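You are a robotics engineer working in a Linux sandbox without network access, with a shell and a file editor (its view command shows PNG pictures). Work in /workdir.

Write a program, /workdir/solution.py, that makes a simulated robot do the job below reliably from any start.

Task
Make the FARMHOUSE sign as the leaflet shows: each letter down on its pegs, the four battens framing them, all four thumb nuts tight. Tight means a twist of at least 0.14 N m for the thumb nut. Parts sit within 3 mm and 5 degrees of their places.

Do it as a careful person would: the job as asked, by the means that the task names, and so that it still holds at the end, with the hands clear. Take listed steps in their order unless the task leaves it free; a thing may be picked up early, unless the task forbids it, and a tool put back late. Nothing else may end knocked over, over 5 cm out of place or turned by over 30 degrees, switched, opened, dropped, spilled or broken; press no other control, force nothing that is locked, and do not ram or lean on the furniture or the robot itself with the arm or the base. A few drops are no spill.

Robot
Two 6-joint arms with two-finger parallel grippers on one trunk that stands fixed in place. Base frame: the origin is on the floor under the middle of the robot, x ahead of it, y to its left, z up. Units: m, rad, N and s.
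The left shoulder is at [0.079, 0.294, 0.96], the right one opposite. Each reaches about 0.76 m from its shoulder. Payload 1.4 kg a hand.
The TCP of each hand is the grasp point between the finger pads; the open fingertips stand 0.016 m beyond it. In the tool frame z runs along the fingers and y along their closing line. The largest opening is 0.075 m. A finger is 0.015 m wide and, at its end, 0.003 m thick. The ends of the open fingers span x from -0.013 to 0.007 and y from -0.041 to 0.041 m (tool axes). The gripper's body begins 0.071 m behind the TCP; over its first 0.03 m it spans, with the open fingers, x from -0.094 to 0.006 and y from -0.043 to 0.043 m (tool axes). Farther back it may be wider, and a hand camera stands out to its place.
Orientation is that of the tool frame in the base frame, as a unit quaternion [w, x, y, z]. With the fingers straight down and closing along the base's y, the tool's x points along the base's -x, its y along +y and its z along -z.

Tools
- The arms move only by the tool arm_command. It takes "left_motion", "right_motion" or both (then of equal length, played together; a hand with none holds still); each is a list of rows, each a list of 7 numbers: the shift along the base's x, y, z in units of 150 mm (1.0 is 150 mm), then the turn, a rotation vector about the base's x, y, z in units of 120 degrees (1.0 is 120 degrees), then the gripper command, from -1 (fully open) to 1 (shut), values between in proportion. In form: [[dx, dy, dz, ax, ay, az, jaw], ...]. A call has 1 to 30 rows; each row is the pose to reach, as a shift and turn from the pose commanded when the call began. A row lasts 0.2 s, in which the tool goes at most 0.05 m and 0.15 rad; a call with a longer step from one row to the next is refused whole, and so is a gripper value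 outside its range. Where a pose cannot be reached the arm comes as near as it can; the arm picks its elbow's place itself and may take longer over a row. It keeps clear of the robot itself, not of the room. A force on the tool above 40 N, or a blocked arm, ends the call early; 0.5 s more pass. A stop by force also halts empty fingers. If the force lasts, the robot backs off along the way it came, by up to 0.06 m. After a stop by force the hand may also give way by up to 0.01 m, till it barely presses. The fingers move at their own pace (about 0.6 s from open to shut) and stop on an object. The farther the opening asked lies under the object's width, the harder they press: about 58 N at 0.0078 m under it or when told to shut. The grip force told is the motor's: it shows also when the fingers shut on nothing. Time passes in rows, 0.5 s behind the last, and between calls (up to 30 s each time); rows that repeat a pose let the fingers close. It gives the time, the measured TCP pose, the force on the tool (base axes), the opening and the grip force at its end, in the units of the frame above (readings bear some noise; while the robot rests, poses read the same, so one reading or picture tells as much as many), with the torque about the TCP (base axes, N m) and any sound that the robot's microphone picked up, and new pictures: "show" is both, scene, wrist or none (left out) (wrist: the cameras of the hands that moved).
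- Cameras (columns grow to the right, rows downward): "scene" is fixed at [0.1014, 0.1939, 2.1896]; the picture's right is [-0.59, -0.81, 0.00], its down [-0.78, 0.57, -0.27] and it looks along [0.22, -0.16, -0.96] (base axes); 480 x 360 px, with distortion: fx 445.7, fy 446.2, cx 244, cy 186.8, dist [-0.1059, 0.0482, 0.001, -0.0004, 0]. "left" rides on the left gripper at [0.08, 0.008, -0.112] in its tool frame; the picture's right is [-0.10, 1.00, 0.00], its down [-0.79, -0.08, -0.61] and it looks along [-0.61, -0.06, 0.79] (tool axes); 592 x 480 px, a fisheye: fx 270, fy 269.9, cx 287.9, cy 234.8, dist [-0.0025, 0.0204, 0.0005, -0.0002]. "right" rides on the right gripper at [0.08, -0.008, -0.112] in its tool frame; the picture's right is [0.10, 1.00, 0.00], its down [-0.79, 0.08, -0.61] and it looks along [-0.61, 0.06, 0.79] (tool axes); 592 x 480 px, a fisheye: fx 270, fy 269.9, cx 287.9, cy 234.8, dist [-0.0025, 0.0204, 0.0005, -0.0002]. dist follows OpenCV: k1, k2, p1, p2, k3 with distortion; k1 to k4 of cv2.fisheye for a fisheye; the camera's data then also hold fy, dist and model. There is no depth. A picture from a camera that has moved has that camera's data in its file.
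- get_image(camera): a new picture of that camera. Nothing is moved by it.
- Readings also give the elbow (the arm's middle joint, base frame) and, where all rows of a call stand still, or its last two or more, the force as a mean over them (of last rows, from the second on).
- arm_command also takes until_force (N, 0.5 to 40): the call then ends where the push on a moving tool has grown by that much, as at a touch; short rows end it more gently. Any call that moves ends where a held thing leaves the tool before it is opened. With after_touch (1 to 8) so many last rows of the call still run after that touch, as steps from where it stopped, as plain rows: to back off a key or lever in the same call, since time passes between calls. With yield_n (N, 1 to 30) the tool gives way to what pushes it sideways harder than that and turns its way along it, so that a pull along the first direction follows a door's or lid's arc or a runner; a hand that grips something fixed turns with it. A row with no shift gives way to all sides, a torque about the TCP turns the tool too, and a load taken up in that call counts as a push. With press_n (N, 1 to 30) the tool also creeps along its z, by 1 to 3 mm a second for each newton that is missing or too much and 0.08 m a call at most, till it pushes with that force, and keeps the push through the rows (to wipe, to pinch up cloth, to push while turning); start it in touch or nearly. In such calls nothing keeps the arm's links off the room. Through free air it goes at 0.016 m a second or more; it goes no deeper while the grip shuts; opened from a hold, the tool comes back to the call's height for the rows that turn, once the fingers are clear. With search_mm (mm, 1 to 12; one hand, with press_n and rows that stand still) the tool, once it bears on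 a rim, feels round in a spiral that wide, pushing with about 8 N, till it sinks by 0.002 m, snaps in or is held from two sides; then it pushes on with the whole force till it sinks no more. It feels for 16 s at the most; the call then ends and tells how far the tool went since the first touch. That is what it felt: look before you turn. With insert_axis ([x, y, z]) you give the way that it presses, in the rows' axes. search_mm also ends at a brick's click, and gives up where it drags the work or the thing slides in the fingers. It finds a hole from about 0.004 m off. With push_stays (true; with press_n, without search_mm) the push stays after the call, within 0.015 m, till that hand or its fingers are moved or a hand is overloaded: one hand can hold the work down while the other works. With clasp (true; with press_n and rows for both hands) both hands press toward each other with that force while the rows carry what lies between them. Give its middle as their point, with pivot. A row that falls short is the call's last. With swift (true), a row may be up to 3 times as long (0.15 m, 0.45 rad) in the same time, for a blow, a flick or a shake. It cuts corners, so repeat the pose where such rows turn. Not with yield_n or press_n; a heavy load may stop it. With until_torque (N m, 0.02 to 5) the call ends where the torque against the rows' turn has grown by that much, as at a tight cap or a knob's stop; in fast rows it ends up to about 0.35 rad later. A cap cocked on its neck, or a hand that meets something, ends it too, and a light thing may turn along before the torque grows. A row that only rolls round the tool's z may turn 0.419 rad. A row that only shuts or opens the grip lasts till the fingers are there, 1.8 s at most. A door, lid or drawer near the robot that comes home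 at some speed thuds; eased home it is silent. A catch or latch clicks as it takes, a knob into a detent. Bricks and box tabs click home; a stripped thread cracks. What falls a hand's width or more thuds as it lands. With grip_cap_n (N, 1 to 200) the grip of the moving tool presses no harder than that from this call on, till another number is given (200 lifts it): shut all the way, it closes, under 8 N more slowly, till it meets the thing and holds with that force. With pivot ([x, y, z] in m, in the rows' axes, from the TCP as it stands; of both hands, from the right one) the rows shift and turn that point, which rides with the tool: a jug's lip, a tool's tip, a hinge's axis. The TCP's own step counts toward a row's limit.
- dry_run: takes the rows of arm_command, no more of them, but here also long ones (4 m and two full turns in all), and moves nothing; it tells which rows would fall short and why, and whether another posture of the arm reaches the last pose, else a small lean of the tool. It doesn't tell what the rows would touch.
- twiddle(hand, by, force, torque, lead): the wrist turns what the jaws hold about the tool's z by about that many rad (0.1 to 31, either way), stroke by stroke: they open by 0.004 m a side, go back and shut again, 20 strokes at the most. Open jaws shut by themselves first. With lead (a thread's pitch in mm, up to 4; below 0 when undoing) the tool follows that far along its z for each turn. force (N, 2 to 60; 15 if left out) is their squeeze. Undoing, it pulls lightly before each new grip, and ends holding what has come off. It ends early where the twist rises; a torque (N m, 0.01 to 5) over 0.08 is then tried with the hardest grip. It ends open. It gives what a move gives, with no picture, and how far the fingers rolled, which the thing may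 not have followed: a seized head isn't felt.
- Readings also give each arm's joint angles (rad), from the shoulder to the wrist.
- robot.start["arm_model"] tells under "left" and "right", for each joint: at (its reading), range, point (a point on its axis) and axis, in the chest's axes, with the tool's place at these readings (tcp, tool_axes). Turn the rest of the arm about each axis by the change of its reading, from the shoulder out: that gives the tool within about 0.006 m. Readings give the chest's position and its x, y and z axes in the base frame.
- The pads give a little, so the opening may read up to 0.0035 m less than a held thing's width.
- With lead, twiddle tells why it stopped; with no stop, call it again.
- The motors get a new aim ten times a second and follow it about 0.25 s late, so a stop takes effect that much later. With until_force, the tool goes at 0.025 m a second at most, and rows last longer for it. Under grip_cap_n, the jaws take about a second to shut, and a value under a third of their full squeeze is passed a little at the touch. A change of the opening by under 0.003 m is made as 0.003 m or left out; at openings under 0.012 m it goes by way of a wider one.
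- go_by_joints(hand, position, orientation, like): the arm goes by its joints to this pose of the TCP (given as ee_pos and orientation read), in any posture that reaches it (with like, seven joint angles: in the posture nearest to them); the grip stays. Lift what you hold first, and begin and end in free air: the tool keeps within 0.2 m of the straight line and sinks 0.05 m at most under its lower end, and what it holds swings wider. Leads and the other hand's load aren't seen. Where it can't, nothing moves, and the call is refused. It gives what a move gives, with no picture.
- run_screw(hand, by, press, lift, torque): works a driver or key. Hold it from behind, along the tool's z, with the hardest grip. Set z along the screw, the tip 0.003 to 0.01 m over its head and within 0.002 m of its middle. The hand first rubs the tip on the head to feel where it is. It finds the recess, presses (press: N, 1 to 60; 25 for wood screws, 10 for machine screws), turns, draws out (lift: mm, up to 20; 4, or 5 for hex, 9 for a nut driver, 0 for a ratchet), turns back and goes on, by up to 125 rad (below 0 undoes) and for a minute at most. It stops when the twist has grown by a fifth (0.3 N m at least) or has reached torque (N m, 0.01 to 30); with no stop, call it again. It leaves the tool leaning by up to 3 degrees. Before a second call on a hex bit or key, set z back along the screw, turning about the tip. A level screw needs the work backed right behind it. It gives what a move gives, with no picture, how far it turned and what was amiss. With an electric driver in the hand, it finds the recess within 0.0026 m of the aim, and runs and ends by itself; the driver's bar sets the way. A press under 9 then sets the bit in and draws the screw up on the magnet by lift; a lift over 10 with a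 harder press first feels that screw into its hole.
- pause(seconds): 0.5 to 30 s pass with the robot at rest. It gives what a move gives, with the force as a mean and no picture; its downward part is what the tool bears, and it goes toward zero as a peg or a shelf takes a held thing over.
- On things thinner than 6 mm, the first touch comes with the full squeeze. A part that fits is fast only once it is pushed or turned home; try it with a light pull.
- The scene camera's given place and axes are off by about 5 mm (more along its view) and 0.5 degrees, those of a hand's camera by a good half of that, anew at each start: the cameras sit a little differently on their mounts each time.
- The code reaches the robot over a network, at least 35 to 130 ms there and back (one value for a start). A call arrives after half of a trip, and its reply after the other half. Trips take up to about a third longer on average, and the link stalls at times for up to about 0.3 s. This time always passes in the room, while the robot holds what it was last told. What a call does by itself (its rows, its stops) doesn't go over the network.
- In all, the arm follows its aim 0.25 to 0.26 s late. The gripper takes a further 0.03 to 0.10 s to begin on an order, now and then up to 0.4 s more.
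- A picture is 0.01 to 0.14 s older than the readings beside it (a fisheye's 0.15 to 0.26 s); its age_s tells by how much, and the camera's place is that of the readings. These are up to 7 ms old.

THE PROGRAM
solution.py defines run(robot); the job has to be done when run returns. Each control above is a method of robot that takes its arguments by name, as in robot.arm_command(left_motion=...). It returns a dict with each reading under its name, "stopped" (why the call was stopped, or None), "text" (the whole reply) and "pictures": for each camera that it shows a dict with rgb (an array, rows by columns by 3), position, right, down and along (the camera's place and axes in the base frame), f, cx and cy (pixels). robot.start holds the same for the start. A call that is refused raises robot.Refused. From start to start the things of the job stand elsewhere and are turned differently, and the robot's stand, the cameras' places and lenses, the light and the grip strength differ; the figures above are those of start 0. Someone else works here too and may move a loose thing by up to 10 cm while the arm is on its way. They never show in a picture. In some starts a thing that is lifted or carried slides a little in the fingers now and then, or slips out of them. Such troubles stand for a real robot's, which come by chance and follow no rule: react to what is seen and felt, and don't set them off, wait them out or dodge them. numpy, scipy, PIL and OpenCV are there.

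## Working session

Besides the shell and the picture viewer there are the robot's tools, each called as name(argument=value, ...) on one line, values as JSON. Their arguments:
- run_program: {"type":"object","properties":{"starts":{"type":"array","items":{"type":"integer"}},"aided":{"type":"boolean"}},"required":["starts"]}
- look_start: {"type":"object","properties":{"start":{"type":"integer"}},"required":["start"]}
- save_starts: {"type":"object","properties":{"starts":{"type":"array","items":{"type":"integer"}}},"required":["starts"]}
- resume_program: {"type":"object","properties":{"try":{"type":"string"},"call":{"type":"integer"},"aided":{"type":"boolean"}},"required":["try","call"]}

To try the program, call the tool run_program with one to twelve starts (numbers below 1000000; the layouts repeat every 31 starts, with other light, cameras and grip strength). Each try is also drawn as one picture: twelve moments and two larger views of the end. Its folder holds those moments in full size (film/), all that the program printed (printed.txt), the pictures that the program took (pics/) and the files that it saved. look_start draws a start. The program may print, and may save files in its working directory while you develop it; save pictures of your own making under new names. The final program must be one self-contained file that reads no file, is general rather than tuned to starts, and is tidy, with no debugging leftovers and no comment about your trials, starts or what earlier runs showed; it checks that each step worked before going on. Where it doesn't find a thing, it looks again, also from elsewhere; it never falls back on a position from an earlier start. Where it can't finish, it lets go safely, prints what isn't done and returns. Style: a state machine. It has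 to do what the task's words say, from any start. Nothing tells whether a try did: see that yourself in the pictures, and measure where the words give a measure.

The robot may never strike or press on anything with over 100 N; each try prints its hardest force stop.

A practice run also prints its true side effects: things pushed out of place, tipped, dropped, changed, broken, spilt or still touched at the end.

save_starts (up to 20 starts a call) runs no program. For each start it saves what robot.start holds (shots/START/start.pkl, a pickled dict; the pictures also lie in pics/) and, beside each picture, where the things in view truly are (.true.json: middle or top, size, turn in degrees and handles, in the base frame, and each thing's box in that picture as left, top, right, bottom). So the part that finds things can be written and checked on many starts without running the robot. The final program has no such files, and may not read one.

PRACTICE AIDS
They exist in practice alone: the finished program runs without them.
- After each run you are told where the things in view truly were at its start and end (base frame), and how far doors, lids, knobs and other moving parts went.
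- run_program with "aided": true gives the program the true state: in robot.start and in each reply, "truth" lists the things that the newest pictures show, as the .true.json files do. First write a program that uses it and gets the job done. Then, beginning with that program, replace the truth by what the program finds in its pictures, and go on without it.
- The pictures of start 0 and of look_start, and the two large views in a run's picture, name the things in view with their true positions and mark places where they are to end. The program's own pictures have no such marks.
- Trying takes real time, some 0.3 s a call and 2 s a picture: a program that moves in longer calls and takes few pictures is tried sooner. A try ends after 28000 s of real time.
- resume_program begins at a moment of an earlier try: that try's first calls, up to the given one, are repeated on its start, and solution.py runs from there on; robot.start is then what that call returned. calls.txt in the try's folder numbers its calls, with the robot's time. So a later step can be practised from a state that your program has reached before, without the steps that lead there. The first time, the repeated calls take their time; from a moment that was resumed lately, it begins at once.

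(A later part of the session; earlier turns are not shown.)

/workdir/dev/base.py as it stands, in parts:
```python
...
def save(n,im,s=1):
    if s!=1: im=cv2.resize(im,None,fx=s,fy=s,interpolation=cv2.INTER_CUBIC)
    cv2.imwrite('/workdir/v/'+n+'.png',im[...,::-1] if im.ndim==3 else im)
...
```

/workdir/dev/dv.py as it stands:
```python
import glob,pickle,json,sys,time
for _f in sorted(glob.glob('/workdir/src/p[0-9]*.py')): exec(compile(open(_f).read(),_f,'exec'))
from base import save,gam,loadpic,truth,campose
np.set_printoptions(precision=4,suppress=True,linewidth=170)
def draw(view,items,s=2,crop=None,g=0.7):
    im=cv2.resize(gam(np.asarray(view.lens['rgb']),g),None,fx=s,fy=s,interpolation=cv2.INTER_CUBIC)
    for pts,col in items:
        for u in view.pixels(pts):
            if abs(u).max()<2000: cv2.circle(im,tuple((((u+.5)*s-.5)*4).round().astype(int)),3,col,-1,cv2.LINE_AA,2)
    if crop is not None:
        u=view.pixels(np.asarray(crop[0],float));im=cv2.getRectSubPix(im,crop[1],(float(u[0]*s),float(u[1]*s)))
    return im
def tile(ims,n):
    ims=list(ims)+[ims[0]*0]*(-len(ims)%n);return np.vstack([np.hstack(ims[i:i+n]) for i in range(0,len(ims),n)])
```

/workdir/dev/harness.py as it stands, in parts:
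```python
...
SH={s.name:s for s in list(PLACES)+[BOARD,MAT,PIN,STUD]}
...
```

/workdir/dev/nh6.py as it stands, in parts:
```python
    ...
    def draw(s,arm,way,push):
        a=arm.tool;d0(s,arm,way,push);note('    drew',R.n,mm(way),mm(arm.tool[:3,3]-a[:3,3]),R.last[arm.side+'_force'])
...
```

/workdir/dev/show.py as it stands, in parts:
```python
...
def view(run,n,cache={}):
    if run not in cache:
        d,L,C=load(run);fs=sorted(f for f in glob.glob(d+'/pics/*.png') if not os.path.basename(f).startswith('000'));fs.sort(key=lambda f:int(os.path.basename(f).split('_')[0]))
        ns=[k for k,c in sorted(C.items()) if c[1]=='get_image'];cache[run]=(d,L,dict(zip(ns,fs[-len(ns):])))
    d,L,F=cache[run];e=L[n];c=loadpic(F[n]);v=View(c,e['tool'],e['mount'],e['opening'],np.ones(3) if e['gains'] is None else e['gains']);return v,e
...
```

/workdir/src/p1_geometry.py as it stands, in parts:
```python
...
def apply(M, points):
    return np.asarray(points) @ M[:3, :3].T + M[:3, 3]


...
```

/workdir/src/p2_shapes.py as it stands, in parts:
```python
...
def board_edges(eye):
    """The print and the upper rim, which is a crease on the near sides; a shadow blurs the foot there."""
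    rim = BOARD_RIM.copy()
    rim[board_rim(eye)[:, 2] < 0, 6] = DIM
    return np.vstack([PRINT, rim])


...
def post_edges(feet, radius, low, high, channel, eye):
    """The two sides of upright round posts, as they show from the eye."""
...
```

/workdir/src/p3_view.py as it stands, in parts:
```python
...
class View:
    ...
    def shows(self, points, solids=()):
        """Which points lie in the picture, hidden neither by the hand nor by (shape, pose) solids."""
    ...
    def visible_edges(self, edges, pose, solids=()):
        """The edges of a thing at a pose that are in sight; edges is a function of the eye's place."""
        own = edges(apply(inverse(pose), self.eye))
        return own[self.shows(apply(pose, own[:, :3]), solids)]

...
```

View /workdir/v/o.png

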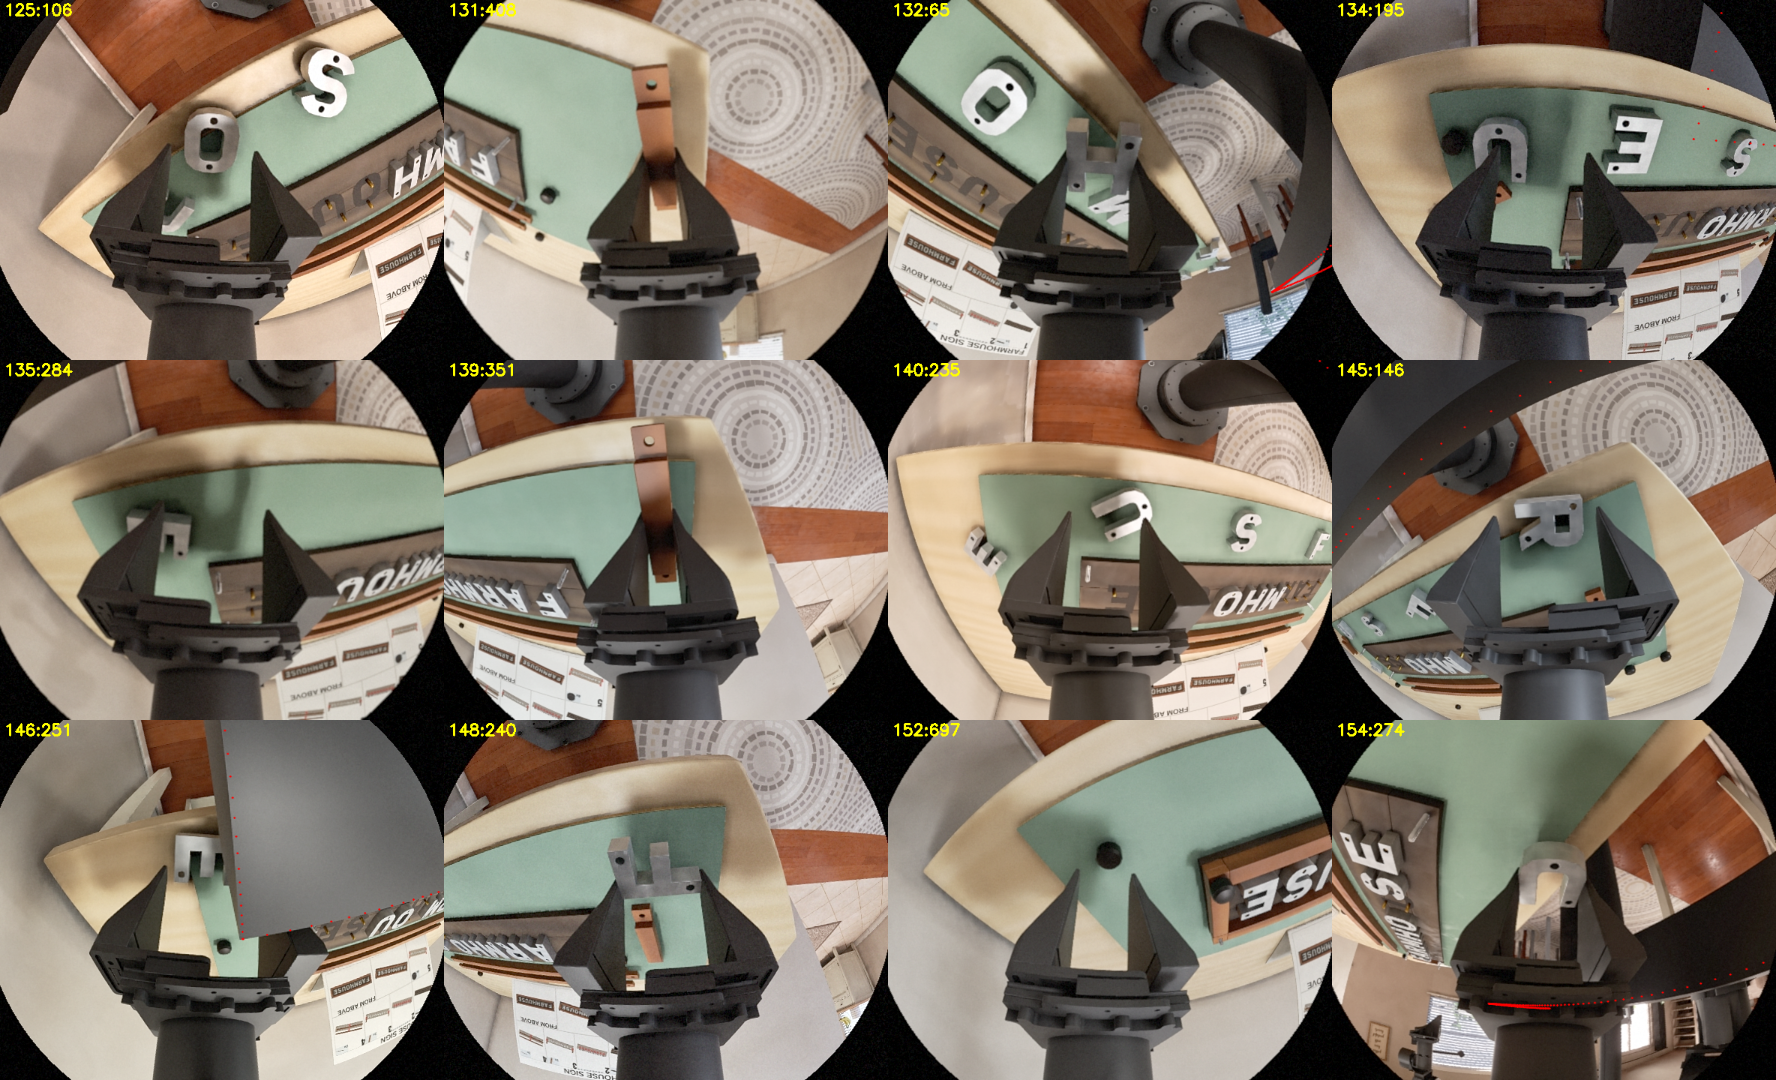

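```bash
cd /workdir/dev; python3 show.py "at=(0,0,0.02)" "size=(590,480)" s=3 cols=3 034_start132 184 208 228 253 286 288; awk -v a=296 -v b=335 '/^[a-z_]+ [0-9]+ t/{n=$2} n>=a&&n<=b' ../runs/034_start132/trace.txt | cut -c1-160 | head -70; awk -v a=175 -v b=230 '/^[a-z_]+ [0-9]+ t/{n=$2} n>=a&&n<=b' ../runs/034_start132/trace.txt | grep "  see"
```

```text
choose 298 t465 rt1372 
vet 298 t465 rt1372 
approach 303 t468 rt1379 A  cost1.0 at(-424,-165,-2) yaw140 tilt0 left w58 o74 p-0 l-0
  see 306 l 0.94/159 (2.5,1.0,2.5) o74.1
    fit A 1.00/133 (0.4,-0.4,0.6) (0.5,-0.6,1.1) tilt1.0
  see 308 l 0.95/124 (1.7,0.6,1.0) o74.1
    fit A 0.99/132 (0.1,0.5,0.0) (0.1,0.6,-0.3) tilt0.5
grip 309 t477 rt1396 
    move 311 (0.2,-0.2,-0.6) F[-0.3, -1.5, -5.3]
carry 311 t480 rt1407 
  see 312 l 0.96/153 (1.1,0.8,1.1) o56.9
    fit A 0.99/117 (-0.7,0.9,-0.0) (-0.3,0.2,1.0) tilt1.4
align 314 t488 rt1427 
  see 315 l 0.92/264 (-1.9,-1.5,-0.5) o56.9
    fit A 0.97/115 (-0.8,-1.6,22.0) (-0.6,-1.7,22.1) tilt0.1
  see 317 l 0.94/262 (-0.7,0.3,0.1) o56.9
    fit A 0.97/114 (1.8,1.2,17.6) (1.7,1.2,17.7) tilt0.1
insert 317 t489 rt1436 
    move 318 (0.7,0.2,-12.6) F[1.4, -0.9, 3.6]
seat 318 t492 rt1447 
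    move 319 (0.2,0.5,-0.2) F[4.3, -5.5, 1.6]
release 319 t494 rt1455 
check 322 t498 rt1467 
  see 323 l 0.93/265 (-0.2,0.6,0.0) o65.0
    fit A 1.00/133 (-0.3,-0.1,0.0) (0.3,-0.3,-0.2) tilt0.4
choose 323 t498 rt1469 
vet 323 t498 rt1469 
approach 328 t503 rt1477 S  cost0.5 at(276,-172,-3) yaw107 tilt16 right w58 o74 p2 l-6
  see 331 r 1.00/15 (-0.9,0.5,0.4) o74.1
    fit S 0.98/119 (-1.1,0.5,1.0) (-1.3,0.7,1.9) tilt16.2
  see 333 r 0.00/0 (-0.0,0.0,-0.0) o74.1
    fit S 0.96/117 (0.3,0.5,0.4) (0.3,0.5,0.3) tilt16.9
grip 334 t511 rt1494 
    move 336 (-0.7,0.1,-0.4) F[-0.7, 1.7, -4.5]
  see 178 r 0.95/835 (-0.3,-0.4,0.6) o45.0
  see 180 r 0.94/830 (1.6,0.7,0.5) o45.0
  see 182 r 0.94/820 (0.7,0.9,0.5) o45.0
  see 184 r 0.95/838 (0.5,0.8,-0.1) o45.0
  see 189 r 0.94/852 (-0.3,-0.4,-0.3) o45.0
  see 191 r 0.94/837 (0.3,-0.2,0.1) o45.0
  see 193 r 0.95/845 (-0.3,0.2,-0.6) o45.0
  see 195 r 0.94/823 (-0.4,0.4,0.2) o45.0
  see 200 r 0.95/860 (-0.2,0.8,0.4) o45.0
  see 202 r 0.94/781 (0.1,-0.5,-0.4) o45.0
  see 204 r 0.96/800 (-0.4,1.2,0.2) o45.0
  see 206 r 0.93/789 (-0.1,0.8,0.0) o45.0
  see 208 r 0.94/781 (-0.2,0.3,-0.2) o45.0
  see 213 r 0.95/871 (-0.4,-0.1,0.6) o45.0
  see 215 r 0.94/772 (-0.5,0.0,-0.1) o45.0
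  see 217 r 0.94/779 (0.1,-0.1,-0.3) o45.0
  see 219 r 0.95/825 (-0.2,-0.3,0.2) o45.0
  see 221 r 0.94/856 (0.1,0.4,0.2) o45.0
  see 226 r 0.95/855 (-0.3,-0.2,0.1) o45.0
  see 228 r 0.94/847 (0.2,0.0,0.0) o45.0
```

View /workdir/v/o.png

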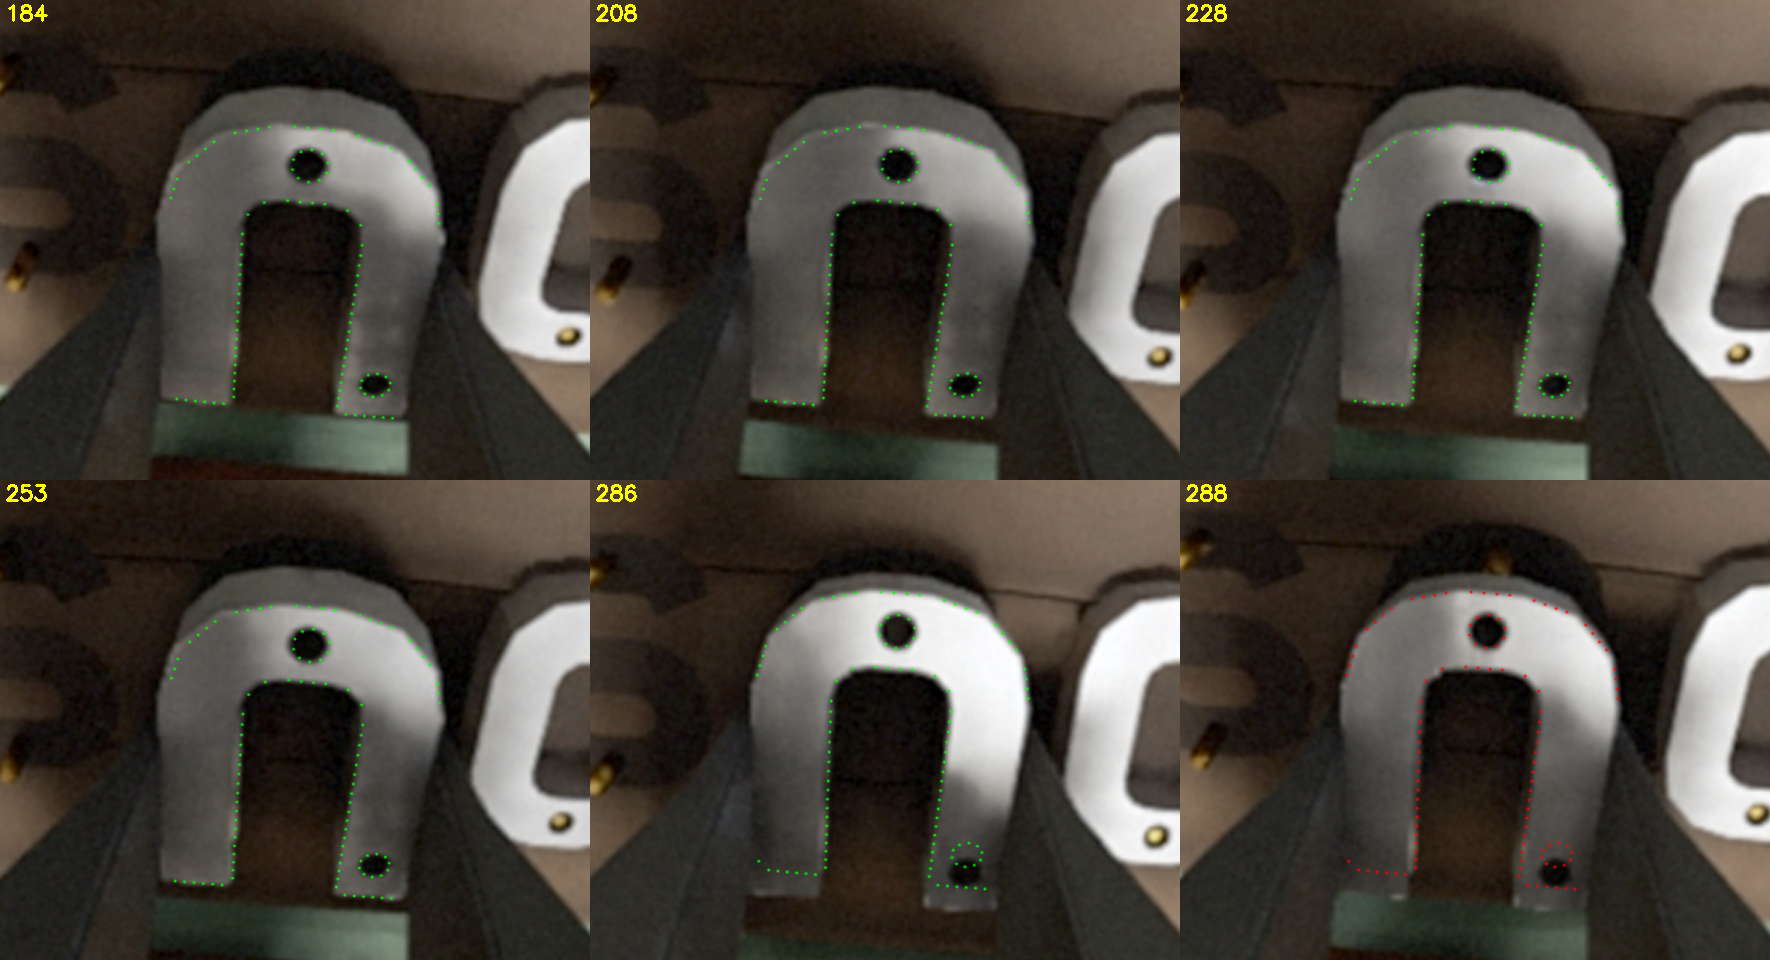

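```bash
cd /workdir; awk -v a=490 -v b=640 '/^[a-z_]+ [0-9]+ t/{n=$2} n>=a&&n<=b' runs/034_start134/trace.txt | cut -c1-170 | head -150
```

```text
approach 493 t646 rt1860 long batten  cost2.7 at(11,160,-4) yaw-0 tilt22 left w20 o48 p30 l4 right w20 o48 p10 l-4
  see 496 l 0.93/442 (-1.6,-0.3,3.0) o48.3
    fit long batten 0.97/145 (-2.7,-5.9,3.0) tilt3.3
  see 497 r 0.92/277 (0.9,-1.0,1.3) o48.3
    fit long batten 0.92/173 (1.0,-0.5,9.5) tilt18.0
!! Trouble the long batten lies otherwise than planned 497
PRINT approach: the long batten lies otherwise than planned
recover 497 t652 rt1871 
let_go 497 t652 rt1871 
choose 499 t656 rt1876 
vet 499 t656 rt1877 
approach 507 t656 rt1879 long batten  cost0.6 at(10,159,3) yaw0 tilt11 left w20 o31 p10 l11 right w20 o36 p9 l-11
  see 510 l 0.91/218 (0.4,-0.2,1.5) o31.2
    fit long batten 0.99/155 (-1.0,-0.2,0.8) tilt8.8
  see 511 r 0.92/223 (0.1,0.3,1.3) o36.2
    fit long batten 0.93/153 (3.6,-1.0,8.6) tilt9.9
  see 513 l 0.94/198 (-0.5,-1.5,2.3) o31.2
    fit long batten 0.94/136 (-3.1,0.3,0.4) tilt9.1
  see 514 r 0.93/210 (0.8,-0.4,0.9) o36.2
    fit long batten 0.92/123 (2.3,-1.6,-1.2) tilt4.0
grip 516 t667 rt1903 
    move 518 (-0.4,-0.9,-2.6) F[-0.9, 0.8, -3.5] (-0.7,-0.9,-3.1) F[0.2, 0.9, -5.7]
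carry 518 t670 rt1917 
  see 519 l 0.96/235 (-1.3,-1.8,2.3) o19.5
    fit long batten 1.00/73 (-1.4,0.3,1.3) tilt6.6
  see 520 r 0.92/263 (-0.4,0.4,1.2) o19.0
    fit long batten 0.99/86 (-1.5,1.7,-11.3) tilt8.7
align 522 t676 rt1937 
  see 523 l 0.87/278 (0.8,1.4,-1.4) o19.2
    fit long batten 0.97/72 (1.1,1.4,39.3) tilt1.9
  see 524 r 0.89/279 (0.1,1.3,0.2) o19.0
    fit long batten 1.00/87 (1.5,-3.1,44.3) tilt4.1
  see 526 l 0.86/235 (0.7,1.2,-1.7) o19.2
    fit long batten 0.96/70 (-1.2,-0.4,22.6) tilt0.1
  see 527 r 0.89/244 (0.1,1.3,0.0) o19.0
    fit long batten 1.00/86 (-0.5,1.6,21.9) tilt1.1
  see 529 l 0.86/235 (0.5,1.4,-1.6) o19.2
    fit long batten 1.00/73 (-0.6,0.4,21.8) tilt0.4
  see 530 r 0.85/231 (-0.2,1.2,-0.2) o19.0
    fit long batten 0.99/85 (-0.2,1.9,21.5) tilt1.2
  see 532 l 0.84/232 (-0.0,1.7,-2.0) o19.2
    fit long batten 1.00/73 (0.3,0.6,20.0) tilt0.6
  see 533 r 0.86/228 (-0.7,0.8,-0.4) o19.0
    fit long batten 0.98/85 (0.5,2.0,21.4) tilt0.7
  see 535 l 0.85/235 (0.4,0.5,-1.7) o19.2
    fit long batten 1.00/73 (1.2,3.2,24.5) tilt0.4
  see 536 r 0.85/229 (0.1,1.0,-0.3) o19.0
    fit long batten 0.99/86 (1.5,1.9,22.3) tilt1.5
insert 536 t684 rt1976 
    move 537 (1.2,0.2,-1.0) F[-2.5, 1.0, 5.9] (-0.6,0.8,-0.4) F[-4.3, 1.5, 8.3]
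retry 538 t690 rt2011 
align 539 t691 rt2019 
  see 540 r 0.85/244 (0.9,1.1,-0.2) o19.0
    fit long batten 0.98/84 (1.3,-1.5,31.3) tilt0.8
  see 542 r 0.85/230 (0.3,1.0,0.0) o19.0
    fit long batten 0.95/82 (-0.1,0.4,22.9) tilt1.9
  see 544 r 0.85/232 (0.4,0.7,-0.4) o19.0
    fit long batten 0.99/86 (-0.3,0.9,22.2) tilt0.9
  see 546 r 0.86/233 (0.6,1.1,0.3) o19.0
    fit long batten 0.99/85 (-0.3,0.9,21.8) tilt1.3
  see 548 r 0.88/240 (0.6,1.3,0.2) o19.0
    fit long batten 1.00/86 (-0.3,1.1,21.5) tilt1.2
insert 548 t697 rt2065 
    move 549 (0.1,2.5,0.3) F[-2.6, 0.5, 5.4]
retry 550 t703 rt2095 
align 551 t705 rt2103 
  see 552 r 0.88/253 (0.5,1.9,-0.1) o19.0
    fit long batten 0.99/84 (0.5,-2.1,29.4) tilt1.1
  see 554 r 0.84/233 (0.6,0.5,-0.4) o19.0
    fit long batten 0.94/81 (-0.2,-0.8,23.5) tilt0.7
  see 556 r 0.86/238 (0.8,1.6,0.2) o19.0
    fit long batten 0.97/84 (-0.2,-0.6,23.3) tilt0.7
  see 558 r 0.86/237 (0.7,1.6,-0.1) o19.0
    fit long batten 0.99/85 (-0.4,-0.6,22.7) tilt0.5
  see 560 r 0.85/237 (1.3,1.2,0.1) o19.0
    fit long batten 0.99/85 (-0.3,-0.7,23.0) tilt1.3
  see 562 r 0.90/251 (1.5,1.5,0.4) o19.0
    fit long batten 0.99/85 (0.1,-0.3,23.6) tilt1.2
  see 564 r 0.88/245 (1.2,1.0,0.1) o19.0
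    fit long batten 0.98/84 (-0.2,-0.2,23.1) tilt0.9
insert 564 t713 rt2162 
    move 565 (1.0,2.3,0.3) F[-2.8, 0.8, 6.7]
retry 566 t719 rt2197 
align 567 t720 rt2204 
  see 568 r 0.87/250 (1.0,1.6,0.4) o19.0
    fit long batten 1.00/86 (0.2,-0.2,31.0) tilt1.1
  see 570 r 0.88/240 (1.6,1.7,0.4) o19.0
    fit long batten 0.99/85 (-0.1,1.9,22.1) tilt1.2
  see 572 r 0.90/244 (1.4,1.7,0.4) o19.0
    fit long batten 1.00/86 (-0.1,1.9,21.7) tilt1.9
insert 572 t724 rt2234 
    move 573 (1.0,1.9,0.8) F[-0.2, -1.0, 6.6]
retry 574 t730 rt2271 
align 575 t731 rt2277 
  see 576 r 0.87/252 (0.8,1.3,-0.5) o19.0
    fit long batten 0.99/84 (0.6,-4.8,28.8) tilt1.0
  see 578 r 0.87/240 (1.4,1.0,0.1) o19.0
    fit long batten 0.98/84 (0.0,0.6,23.1) tilt0.7
  see 580 r 0.89/246 (1.5,1.1,-0.1) o19.0
    fit long batten 0.97/84 (-0.1,0.5,22.7) tilt1.0
  see 582 r 0.86/237 (1.4,1.1,-0.3) o19.0
    fit long batten 0.99/86 (-0.3,0.6,22.4) tilt0.6
insert 582 t736 rt2310 
    move 583 (0.1,1.3,-2.5) F[-1.4, -1.0, 3.5]
retry 584 t741 rt2346 
align 585 t743 rt2355 
  see 586 r 0.89/259 (0.9,1.1,-1.0) o19.0
    fit long batten 0.98/85 (0.5,-2.0,30.0) tilt1.4
  see 588 r 0.86/239 (1.8,1.5,0.1) o19.0
    fit long batten 0.98/86 (-0.3,1.7,24.2) tilt1.7
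insert 588 t745 rt2368 
    move 589 (0.6,2.7,-0.2) F[-2.3, -1.7, 5.4]
retry 590 t750 rt2403 
align 591 t752 rt2412 
  see 592 r 0.85/252 (1.5,2.1,0.1) o19.0
    fit long batten 0.98/85 (0.9,-5.3,29.2) tilt1.1
  see 594 r 0.87/240 (1.8,1.2,-0.1) o19.0
    fit long batten 0.98/87 (-0.2,1.5,21.5) tilt0.4
  see 596 r 0.90/250 (2.0,2.0,0.4) o19.0
    fit long batten 0.98/86 (-0.3,1.4,21.2) tilt1.0
  see 598 r 0.80/222 (0.6,2.3,-1.5) o19.0
    fit long batten 0.98/86 (-0.4,1.4,20.9) tilt0.9
  see 600 r 0.87/240 (2.0,1.7,0.0) o19.0
    fit long batten 0.99/87 (-0.2,1.3,21.1) tilt1.7
  see 602 r 0.89/247 (1.9,1.7,-0.1) o19.0
    fit long batten 0.98/86 (-0.2,1.4,20.9) tilt1.3
insert 602 t759 rt2468 
    move 603 (1.6,0.8,-0.1) F[-1.6, -0.6, 7.0]
retry 604 t765 rt2504 
align 605 t767 rt2514 
  see 606 r 0.87/257 (1.3,2.1,0.1) o19.0
    fit long batten 0.98/85 (1.0,-4.8,29.0) tilt0.9
  see 608 r 0.86/245 (1.7,1.6,-0.2) o19.0
    fit long batten 0.98/86 (-0.1,-2.5,22.3) tilt1.2
  see 610 r 0.77/219 (1.6,2.0,-0.6) o19.0
    fit long batten 1.00/88 (-0.1,-1.8,21.3) tilt0.8
  see 612 r 0.89/248 (1.9,1.7,0.1) o19.0
    fit long batten 0.99/88 (-0.3,-1.9,20.3) tilt1.5
  see 614 r 0.79/220 (1.1,2.3,-1.3) o19.0
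    fit long batten 0.99/88 (-0.2,-1.1,21.1) tilt1.9
insert 614 t772 rt2562 
    move 615 (-0.5,1.4,-0.2) F[-3.7, -1.2, 5.9]
retry 616 t778 rt2598 
!! Trouble the long batten does not go onto its pins 617
PRINT retry: the long batten does not go onto its pins
recover 617 t780 rt2607 
put_back 617 t780 rt2607 
let_go 620 t790 rt2639 
choose 626 t798 rt2668 
seek 626 t798 rt2668 
```

```bash
cd /workdir/dev; cat mb1.py mb2.py; sed -n 1,200p ../src/p2*.py
```

```text
from show import *
from multiprocessing import Pool
class Tb:
    def __init__(s,so): s.so=so
    def solids(s,but=None): return s.so
def one(run):
    d,L,C=load(run);out=[]
    for n,e in L.items():
        for name,p0,p in e['fits']:
            sh=SH[name]
            if not isinstance(sh,Batten): continue
            v,_=view(run,n);part=Part(sh)
            so=[(SH[a],b) for a,b in e['solids']];own=[i for i,(a,b) in enumerate(so) if a is sh]
            if own: so.pop(min(own,key=lambda i:norm(so[i][1][:3,3]-p0[:3,3])))
            c=Cell.__new__(Cell);c.table=Tb(so);held=e['state'] in('carry','align','lay_down');c.load=part if held else None
            spread=IN_HAND if held else ON_STUDS if e['state']=='check' else LYING
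            t=time.time();f=c.measure(v,part,p0,spread);t=time.time()-t
            end=lambda P:apply(P,at_height(sh.holes,0))[norm(apply(p0,at_height(sh.holes,0))-v.eye,axis=1).argmin()]
            diff=np.inf if (f is None)!=(p is None) else 0 if f is None else norm(end(f.pose)-end(p))
            out.append((run,n,e['state'],name,diff,f is None,t,f and '%.2f/%d h%.2f'%(f.share,f.count,hole_contrast(v,sh,f.pose)),f and mm((end(f.pose)-end(p0))@p0[:3,:3],0),p is not None and mm((end(p)-end(p0))@p0[:3,:3],0),f and f.pose))
    return out
if __name__=='__main__':
    runs=[os.path.basename(d) for r in sys.argv[1:] for d in sorted(glob.glob('/workdir/runs/%s*'%r))]
    R=sum(Pool(6).map(one,runs),[]);pickle.dump(R,open('/tmp/mb1.pkl','wb'))
    print(len(R),'mean t %.2f max %.1f'%(np.mean([r[6] for r in R]),max(r[6] for r in R)))
    for r in R:
        if r[4]>.0015 or r[5]: print(*r[:4],'%.1fs'%r[6],*r[7:10])
from show import *
R=pickle.load(open('/tmp/mb1.pkl','rb'));want=[a.split(':') for a in sys.argv[1:]];ims=[]
for s,n in want:
    r=[r for r in R if r[0].endswith("start"+s) and r[1]==int(n)][0];v,e=view(r[0],r[1]);sh=SH[r[3]];it=[]
    for P,c in((e['fits'][0][2],(255,0,0)),(r[10],(0,255,0))):
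        if P is not None:
            ed=v.visible_edges(sh.close_edges,P);ed=ed[np.abs(ed[:,3])<.5] if c[0] else ed;it.append((apply(P,ed[:,:3]),c))
    im=draw(v,it,2,(apply(v.tool,np.array((0.01,0,0.045))),(520,440)),.7);cv2.putText(im,s+':'+n,(5,20),0,.7,(255,255,0),2);ims.append(im)
save('o',tile(ims,4))
# ---------------------------------------------------------------- the shapes of the parts

# An edge is sought in one channel, a mix of red, green and blue; ANY takes any change of colour.
RED, GREEN, TIN, ORANGE, BRASS, LIGHT, DIM, ANY = range(8)
CHANNELS = np.array([(1, 0, 0), (0, 1, 0), (-0.5, 1.5, -2), (-1.3, 1.8, 0), (-1, -1, 2), (1 / 3, 1 / 3, 1 / 3),
                     (-1, 0, 0), (0, 0, 0)])
ANY_CHANGE = np.array([(1 / 3, 1 / 3, 1 / 3), (1.5, -1.5, 0), (0.5, 0.5, -1)])


def arc(x, y, radius, start, end, pieces):
    angles = np.linspace(start, end, pieces + 1) * DEG
    return list(zip(x + radius * np.cos(angles), y + radius * np.sin(angles)))


def twice(points):
    return points + [(-x, -y) for x, y in points]


def box(length, width, x=0.0):
    return [(x + a * length / 2, b * width / 2) for a, b in ((-1, -1), (1, -1), (1, 1), (-1, 1))]


def edges_along(points, channel, step, margin=1.0, closed=True):
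    """Samples of a line in mm, as rows: place, direction, channel.

    In the picture the channel has to rise toward the line's right.
    """
    points = np.asarray(points, float)
    rows = []
    for a, b in zip(points if closed else points[:-1], np.roll(points, -1, 0)):
        length = norm(b - a)
        end = min(margin, length / 2)
        count = max(1, round((length - 2 * end) / step))
        for s in end + (np.arange(count) + 0.5) * (length - 2 * end) / count:
            rows.append(np.r_[(a + s / length * (b - a)) * MM, (b - a) / length, channel])
    return np.array(rows)


def at_height(points, z):
    return np.c_[np.asarray(points, float), np.full(len(points), z)]


def hole_edges(x, y, z, channel):
    return edges_along(at_height(arc(x, y, HOLE / 2, 360, 0, 10)[:-1], z), channel, 2.0)


def moved(edges, M):
    return np.c_[apply(M, edges[:, :3]), edges[:, 3:6] @ M[:3, :3].T, edges[:, 6:]]


class Shape:
    """An outline drawn out to a height, with its origin in the middle."""

    GRID, BORDER = 0.5, 12.0

    def __init__(self, name, kind, loops, height, holes, grips, symmetric=False):
        self.name, self.kind, self.loops, self.symmetric = name, kind, loops, symmetric
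        self.height = height * MM
        self.holes = np.array(holes, float) * MM
        self.grips = grips
        self.outline = np.array(loops[0], float) * MM
        self.radius = norm(self.outline, axis=1).max()
        self.corner = np.array(loops[0], float).min(0) - self.BORDER
        columns, rows = (-2 * self.corner / self.GRID + 1).astype(int)
        inside = np.zeros((rows, columns), np.uint8)
        polygons = [np.int32((np.array(loop) - self.corner) / self.GRID * 16) for loop in loops]
        cv2.fillPoly(inside, polygons, 1, shift=4)
        gap = cv2.distanceTransform(1 - inside, cv2.DIST_L2, 5) - cv2.distanceTransform(inside, cv2.DIST_L2, 5)
        self.gaps = gap * self.GRID * MM
        self.rim = edges_along(at_height(loops[0], -height / 2), ANY, 6.0, 0.0)[:, :3]

    def gap(self, points):
        """The distance of points from the solid, below zero within it."""
        cell = (points[..., :2] / MM - self.corner) / self.GRID
        near = np.clip(cell, 0, np.array(self.gaps.shape[::-1]) - 1)
        index = np.rint(near).astype(int)
        level = self.gaps[index[..., 1], index[..., 0]] + norm(cell - near, axis=-1) * self.GRID * MM
        return np.maximum(level, np.abs(points[..., 2]) - self.height / 2)

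    def edges(self, eye):
        """The edges that show from an eye in the part's frame."""
        raise NotImplementedError

    def close_edges(self, eye):
        """The edges for a close look at a part that is known to be there, whatever lies behind it."""
        edges = self.edges(eye)
        return np.c_[edges[:, :6], np.full(len(edges), ANY)]


WORD = "FARMHOUSE"
HOLE = 6.0
LETTER_PITCH, LETTER_HEIGHT = 60.0, 16.0
BATTEN_WIDTH, BATTEN_HEIGHT = 20.0, 18.0
BOARD_LENGTH, BOARD_WIDTH, BOARD_HEIGHT = 600.0, 134.0, 10.0
STUD_X, STUD_Y = 290.0, 57.0
PEG_HEIGHT, PEG_RADIUS = 14.5 * MM, 2.4 * MM
STUD_HEIGHT, STUD_RADIUS = 28.0 * MM, 2.5 * MM
MAT_HEIGHT = 8.0 * MM
MAT_Z = -BOARD_HEIGHT * MM
TABLE_Z = MAT_Z - MAT_HEIGHT

HALF_S = [(22.2, 16.8), (19, 22.7), (14.8, 26.2), (10.2, 28.3), (5, 29), (-5, 29), (-10.6, 28.1), (-15.6, 25.7),
          (-19.6, 21.8), (-22.2, 16.8), (-23, 11.2), (-22.1, 5.6), (-19.5, 0.5), (-15.6, -3.2), (-10.5, -5.7),
          (-5, -6.3), (5.1, -6.2), (8.9, -7.4), (10.8, -11.4), (8.7, -15.3), (5.1, -16.3), (-5.1, -16.3),
          (-8.7, -15.3), (-10.9, -11.5)]
BOWL = arc(-5, -11, 18, 180, 270, 3) + arc(5, -11, 18, 270, 360, 3)
INNER_BOWL = arc(5, -11, 5, 360, 270, 2) + arc(-5, -11, 5, 270, 180, 2)
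OUTLINES = {
    "F": [[(-21.5, -29), (-8.5, -29), (-8.5, -8), (14.5, -8), (14.5, 4), (-8.5, 4), (-8.5, 16), (21.5, 16),
           (21.5, 29), (-21.5, 29)]],
    "A": [[(-24, -29), (-10, -29), (-7.25, -18), (7.25, -18), (10, -29), (24, -29), (8, 29), (-8, 29)],
          [(4.5, -7), (-4.5, -7), (0, 11)]],
    "R": [[(-23, -29), (-10, -29), (-10, -8), (-4, -8), (8, -29), (23, -29), (10.4, -7.1)]
          + arc(7, 6, 14, -60, 0, 2) + arc(7, 15, 14, 0, 90, 3) + [(-23, 29)],
          [(7, 4), (-10, 4), (-10, 17), (7, 17)]],
    "M": [[(-25, -29), (-12.5, -29), (-12.5, 5), (-4, -19), (4, -19), (12.5, 5), (12.5, -29), (25, -29),
           (25, 29), (10, 29), (0, 0), (-10, 29), (-25, 29)]],
    "H": [twice([(-23, -29), (-10, -29), (-10, -6), (10, -6), (10, -29), (23, -29)])],
    "O": [twice(BOWL), twice(INNER_BOWL)],
    "U": [BOWL + [(23, 29), (10, 29)] + INNER_BOWL + [(-10, 29), (-23, 29)]],
    "S": [twice(HALF_S)],
    "E": [[(-21.5, -29), (21.5, -29), (21.5, -16), (-8.5, -16), (-8.5, -6), (14.5, -6), (14.5, 6), (-8.5, 6),
           (-8.5, 16), (21.5, 16), (21.5, 29), (-21.5, 29)]],
}
LETTER_HOLES = {
    "F": [(-15, -21), (13.5, 22.5)], "A": [(-15, -21), (0, 21)], "R": [(11, -21), (-16.5, 21.5)],
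    "M": [(-18.8, -21), (18, 22)], "H": [(-16.5, -21), (16.5, 21)], "O": [(0, -22.5), (0, 22.5)],
    "U": [(0, -22.5), (-16.5, 21)], "S": [(0, -22.5), (0, 22.5)], "E": [(13.5, -22.5), (13.5, 22.5)],
}
# A grip is: x and y of its middle, the direction in which the fingers close (degrees), its width.
LETTER_GRIPS = {
    "F": [(-3.5, -2, 0, 36), (-15, 0, 90, 58)],
    "A": [(9, 0, 90, 58), (-9, 0, 90, 58)],
    "R": [(-1, 9, 0, 44), (-16, 0, 90, 58)],
    "M": [(0, 0, 0, 50), (-18.5, 0, 90, 58), (18.5, 0, 90, 58)],
    "H": [(0, 0, 0, 46), (-16.5, 0, 90, 58), (16.5, 0, 90, 58)],
    "O": [(0, 0, 0, 46), (0, 0, 90, 58)],
    "U": [(0, 0, 0, 46)],
    "S": [(0, 0, 90, 58), (0, 14, 0, 45), (0, -14, 0, 45)],
    "E": [(-3.5, 0, 0, 36), (-3, 0, 90, 58)],
}


class Letter(Shape):
    def __init__(self, name):
        super().__init__(name, "letter", OUTLINES[name], LETTER_HEIGHT, LETTER_HOLES[name], LETTER_GRIPS[name],
                         symmetric=name in "HOS")
        top = LETTER_HEIGHT / 2
        self.face = np.vstack([edges_along(at_height(loop, top), TIN, 2.0) for loop in self.loops])
        self.bores = np.vstack([hole_edges(x, y, top, TIN) for x, y in LETTER_HOLES[name]])
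        self.size = len(self.face) + len(self.bores)

    def edges(self, eye):
        return np.vstack([self.face, self.bores])

    def close_edges(self, eye):
        channels = np.r_[np.full(len(self.face), ANY), np.full(len(self.bores), DIM)]
        return np.c_[self.edges(eye)[:, :6], channels]


LETTERS = {name: Letter(name) for name in WORD}


def letter_place(name):
    """Where a letter belongs, in the board's frame: its top's middle, x along the word."""
    return shift((WORD.index(name) - 4) * LETTER_PITCH * MM, 0, LETTER_HEIGHT * MM / 2)


BOARD = Shape("board", "board", [box(BOARD_LENGTH, BOARD_WIDTH)], BOARD_HEIGHT, [], [])
PRINT = np.vstack([edges_along(at_height(np.array(loop) + letter_place(name)[:2, 3] / MM, 0), RED, 3.0, 1.5)
                   for name in WORD for loop in OUTLINES[name]])
BOARD_RIM = edges_along(at_height(BOARD.loops[0], 0), GREEN, 4.0, 3.0)
PEGS = np.vstack([apply(letter_place(name), at_height(LETTERS[name].holes, -LETTER_HEIGHT * MM / 2)) for name in WORD])
STUDS = np.array([[a * STUD_X, b * STUD_Y, 0] for a in (-1, 1) for b in (-1, 1)]) * MM
MAT = Shape("mat", "mat", [box(860, 340)], MAT_HEIGHT / MM, [], [])
MAT_PLACE = shift(0, 3 * MM, MAT_Z - MAT_HEIGHT / 2)
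MAT_EDGE = MAT_PLACE[1, 3] + MAT.outline[:, 1].max()
PIN = Shape("pin", "pin", [arc(0, 0, 2.5, 0, 360, 8)[:-1]], 2 * PEG_HEIGHT / MM, [], [])
STUD = Shape("stud", "pin", [arc(0, 0, 5.5, 0, 360, 8)[:-1]], 2 * STUD_HEIGHT / MM, [], [])


def board_rim(eye):
    """The board's outline against the mat: its upper edge on the far sides, its lower on the near ones."""
    rim = BOARD_RIM.copy()
    rim[(np.cross(rim[:, 3:6], UP) * (eye - rim[:, :3])).sum(1) > 0, 2] = MAT_Z
    return rim


def board_edges(eye):
    """The print and the upper rim, which is a crease on the near sides; a shadow blurs the foot there."""
    rim = BOARD_RIM.copy()
    rim[board_rim(eye)[:, 2] < 0, 6] = DIM
    return np.vstack([PRINT, rim])


class Batten(Shape):
    """A batten with a half lap and a hole at each end; the lap is its lower or its upper half."""

    def __init__(self, name, length, lap_below, grips):
        end, half, top = length / 2, BATTEN_WIDTH / 2, BATTEN_HEIGHT / 2
```

```bash
cd /workdir/dev; awk -v a=640 -v b=800 '/^[a-z_]+ [0-9]+ t/{n=$2} n>=a&&n<=b' ../runs/034_start134/trace.txt | grep -B2 -A1 -E "^(insert|approach|inter|!!)" | grep -v "^--" | cut -c1-150 | head -120; cat > lb1.py <<'E'
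from show import *
ims=[]
for n in map(int,sys.argv[2:]):
    v,e=view(sys.argv[1],n);it=[]
    name,p0,p=e['fits'][-1];sh=SH[name];P=p if p is not None else p0
    ed=v.visible_edges(sh.close_edges,P);it.append((apply(P,ed[:,:3]),(0,255,0)))
    so=[(SH[a],b) for a,b in e['solids']]
    be=np.vstack([board_edges(v.eye),post_edges(STUDS,STUD_RADIUS,3*MM,26*MM,ANY,v.eye)]);be=be[v.shows(be[:,:3],[s for s in so if s[0] is not LONG]+[(LONG,P)])];it.append((be[:,:3],(255,0,0)))
    for s_,q in so:
        if s_ is SHORT: it.append((apply(q,v.visible_edges(s_.edges,q,[(LONG,P)])[:,:3]),(0,255,255)))
    im=draw(v,it,3,(apply(v.tool,np.array((0.02,0,0.02))),(880,600)),.7);cv2.putText(im,str(n),(5,20),0,.7,(255,255,0),2);ims.append(im)
save('o',tile(ims,2))
E
python3 lb1.py 034_start134 548 588 614 535
```

```text
  see 658 r 0.87/247 (1.2,1.3,-0.5) o19.2
    fit long batten 0.97/85 (-0.2,0.7,21.1) tilt0.1
insert 658 t834 rt2761 
    move 659 (0.2,1.0,-2.2) F[-0.5, -0.4, 4.6] (-0.7,0.2,-2.8) F[0.0, 0.2, 2.0]
  see 664 l 0.83/501 (1.4,3.6,-0.5) o19.5
    fit long batten 1.00/89 (2.4,3.9,23.6) tilt1.3
insert 664 t843 rt2815 
    move 665 (-0.1,3.0,-1.2) F[-2.5, 0.0, 6.0]
  see 674 l 0.81/511 (1.7,3.3,-1.1) o19.5
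    fit long batten 0.99/81 (0.6,-0.1,23.0) tilt1.9
insert 674 t855 rt2900 
    move 675 (-0.0,2.6,-2.8) F[-2.3, 0.0, 4.3]
  see 680 l 0.77/492 (2.0,3.5,-0.5) o19.5
    fit long batten 1.00/87 (2.4,2.8,22.8) tilt1.0
insert 680 t864 rt2963 
    move 681 (1.8,1.8,-1.2) F[-2.0, 0.5, 4.7]
  see 686 l 0.76/519 (2.0,3.8,-0.3) o19.5
    fit long batten 0.97/86 (4.1,2.3,24.1) tilt0.9
insert 686 t874 rt3026 
    move 687 (0.3,4.3,-0.4) F[-2.1, 0.3, 5.1]
  see 692 l 0.75/546 (1.8,3.7,-0.3) o19.5
    fit long batten 0.96/78 (7.2,1.4,24.6) tilt0.2
insert 692 t883 rt3093 
    move 693 (-0.3,5.4,-1.0) F[-3.0, -0.5, 6.2]
  see 698 l 0.74/555 (2.4,3.1,-0.3) o19.5
    fit long batten 0.82/65 (11.3,5.4,23.1) tilt3.6
insert 698 t892 rt3163 
    move 699 (0.1,3.1,-1.8) F[-1.7, -1.3, 4.5]
  see 706 l 0.73/564 (2.7,3.3,0.1) o19.5
    fit long batten none
!! Lost the long batten does not show where it should be 706
PRINT align: the long batten does not show where it should be
choose 719 t937 rt3359 
vet 719 t937 rt3360 
approach 727 t937 rt3365 long batten  cost1.3 at(9,162,-1) yaw-0 tilt0 left w20 o36 p40 l0 right w20 o36 p0 l-0
  see 731 l 0.75/474 (0.3,1.7,1.6) o36.5
  see 751 r 0.80/172 (0.9,3.1,-0.3) o19.2
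    fit long batten 0.99/66 (0.1,2.4,22.9) tilt0.8
insert 751 t965 rt3446 
    move 752 (1.3,0.3,-1.1) F[-1.7, 0.1, 6.0] (-0.1,1.0,-2.5) F[-0.2, -0.5, 2.0]
  see 759 l 0.81/488 (1.7,3.6,-1.2) o19.5
    fit long batten 0.97/86 (1.1,1.1,22.4) tilt2.6
insert 759 t976 rt3508 
    move 760 (-0.2,2.3,-2.9) F[-0.8, 0.5, 3.5]
  see 765 l 0.79/509 (1.3,4.0,-1.2) o19.5
    fit long batten 0.99/100 (0.9,-0.2,22.5) tilt2.7
insert 765 t985 rt3572 
    move 766 (-0.2,1.6,-1.7) F[-1.1, -0.6, 3.2]
  see 773 l 0.77/501 (1.7,4.1,-1.1) o19.5
    fit long batten 0.97/83 (0.8,1.4,21.2) tilt2.5
insert 773 t996 rt3654 
    move 774 (-0.3,1.4,-1.7) F[-1.6, -1.0, 4.2]
  see 781 l 0.66/466 (0.8,3.7,-0.8) o19.5
    fit long batten 0.97/97 (1.0,0.2,22.2) tilt2.7
insert 781 t1007 rt3735 
    move 782 (0.3,1.2,-2.1) F[-0.1, -0.1, 4.0]
interlock 783 t1013 rt3770 
    move 784 (-0.2,-1.0,-0.3) F[3.5, 0.0, 10.1] (-1.0,-1.8,1.0) F[0.1, 1.7, 14.5]
choose_nut 796 t1037 rt3838 
vet 796 t1037 rt3838 
approach 800 t1037 rt3840 thumb nut  cost0.1 at(-364,145,-1) yaw-0 tilt0 left w21 o37 p10 l0
  see 804 l 0.91/40 (0.8,-0.5,0.9) o36.5
```

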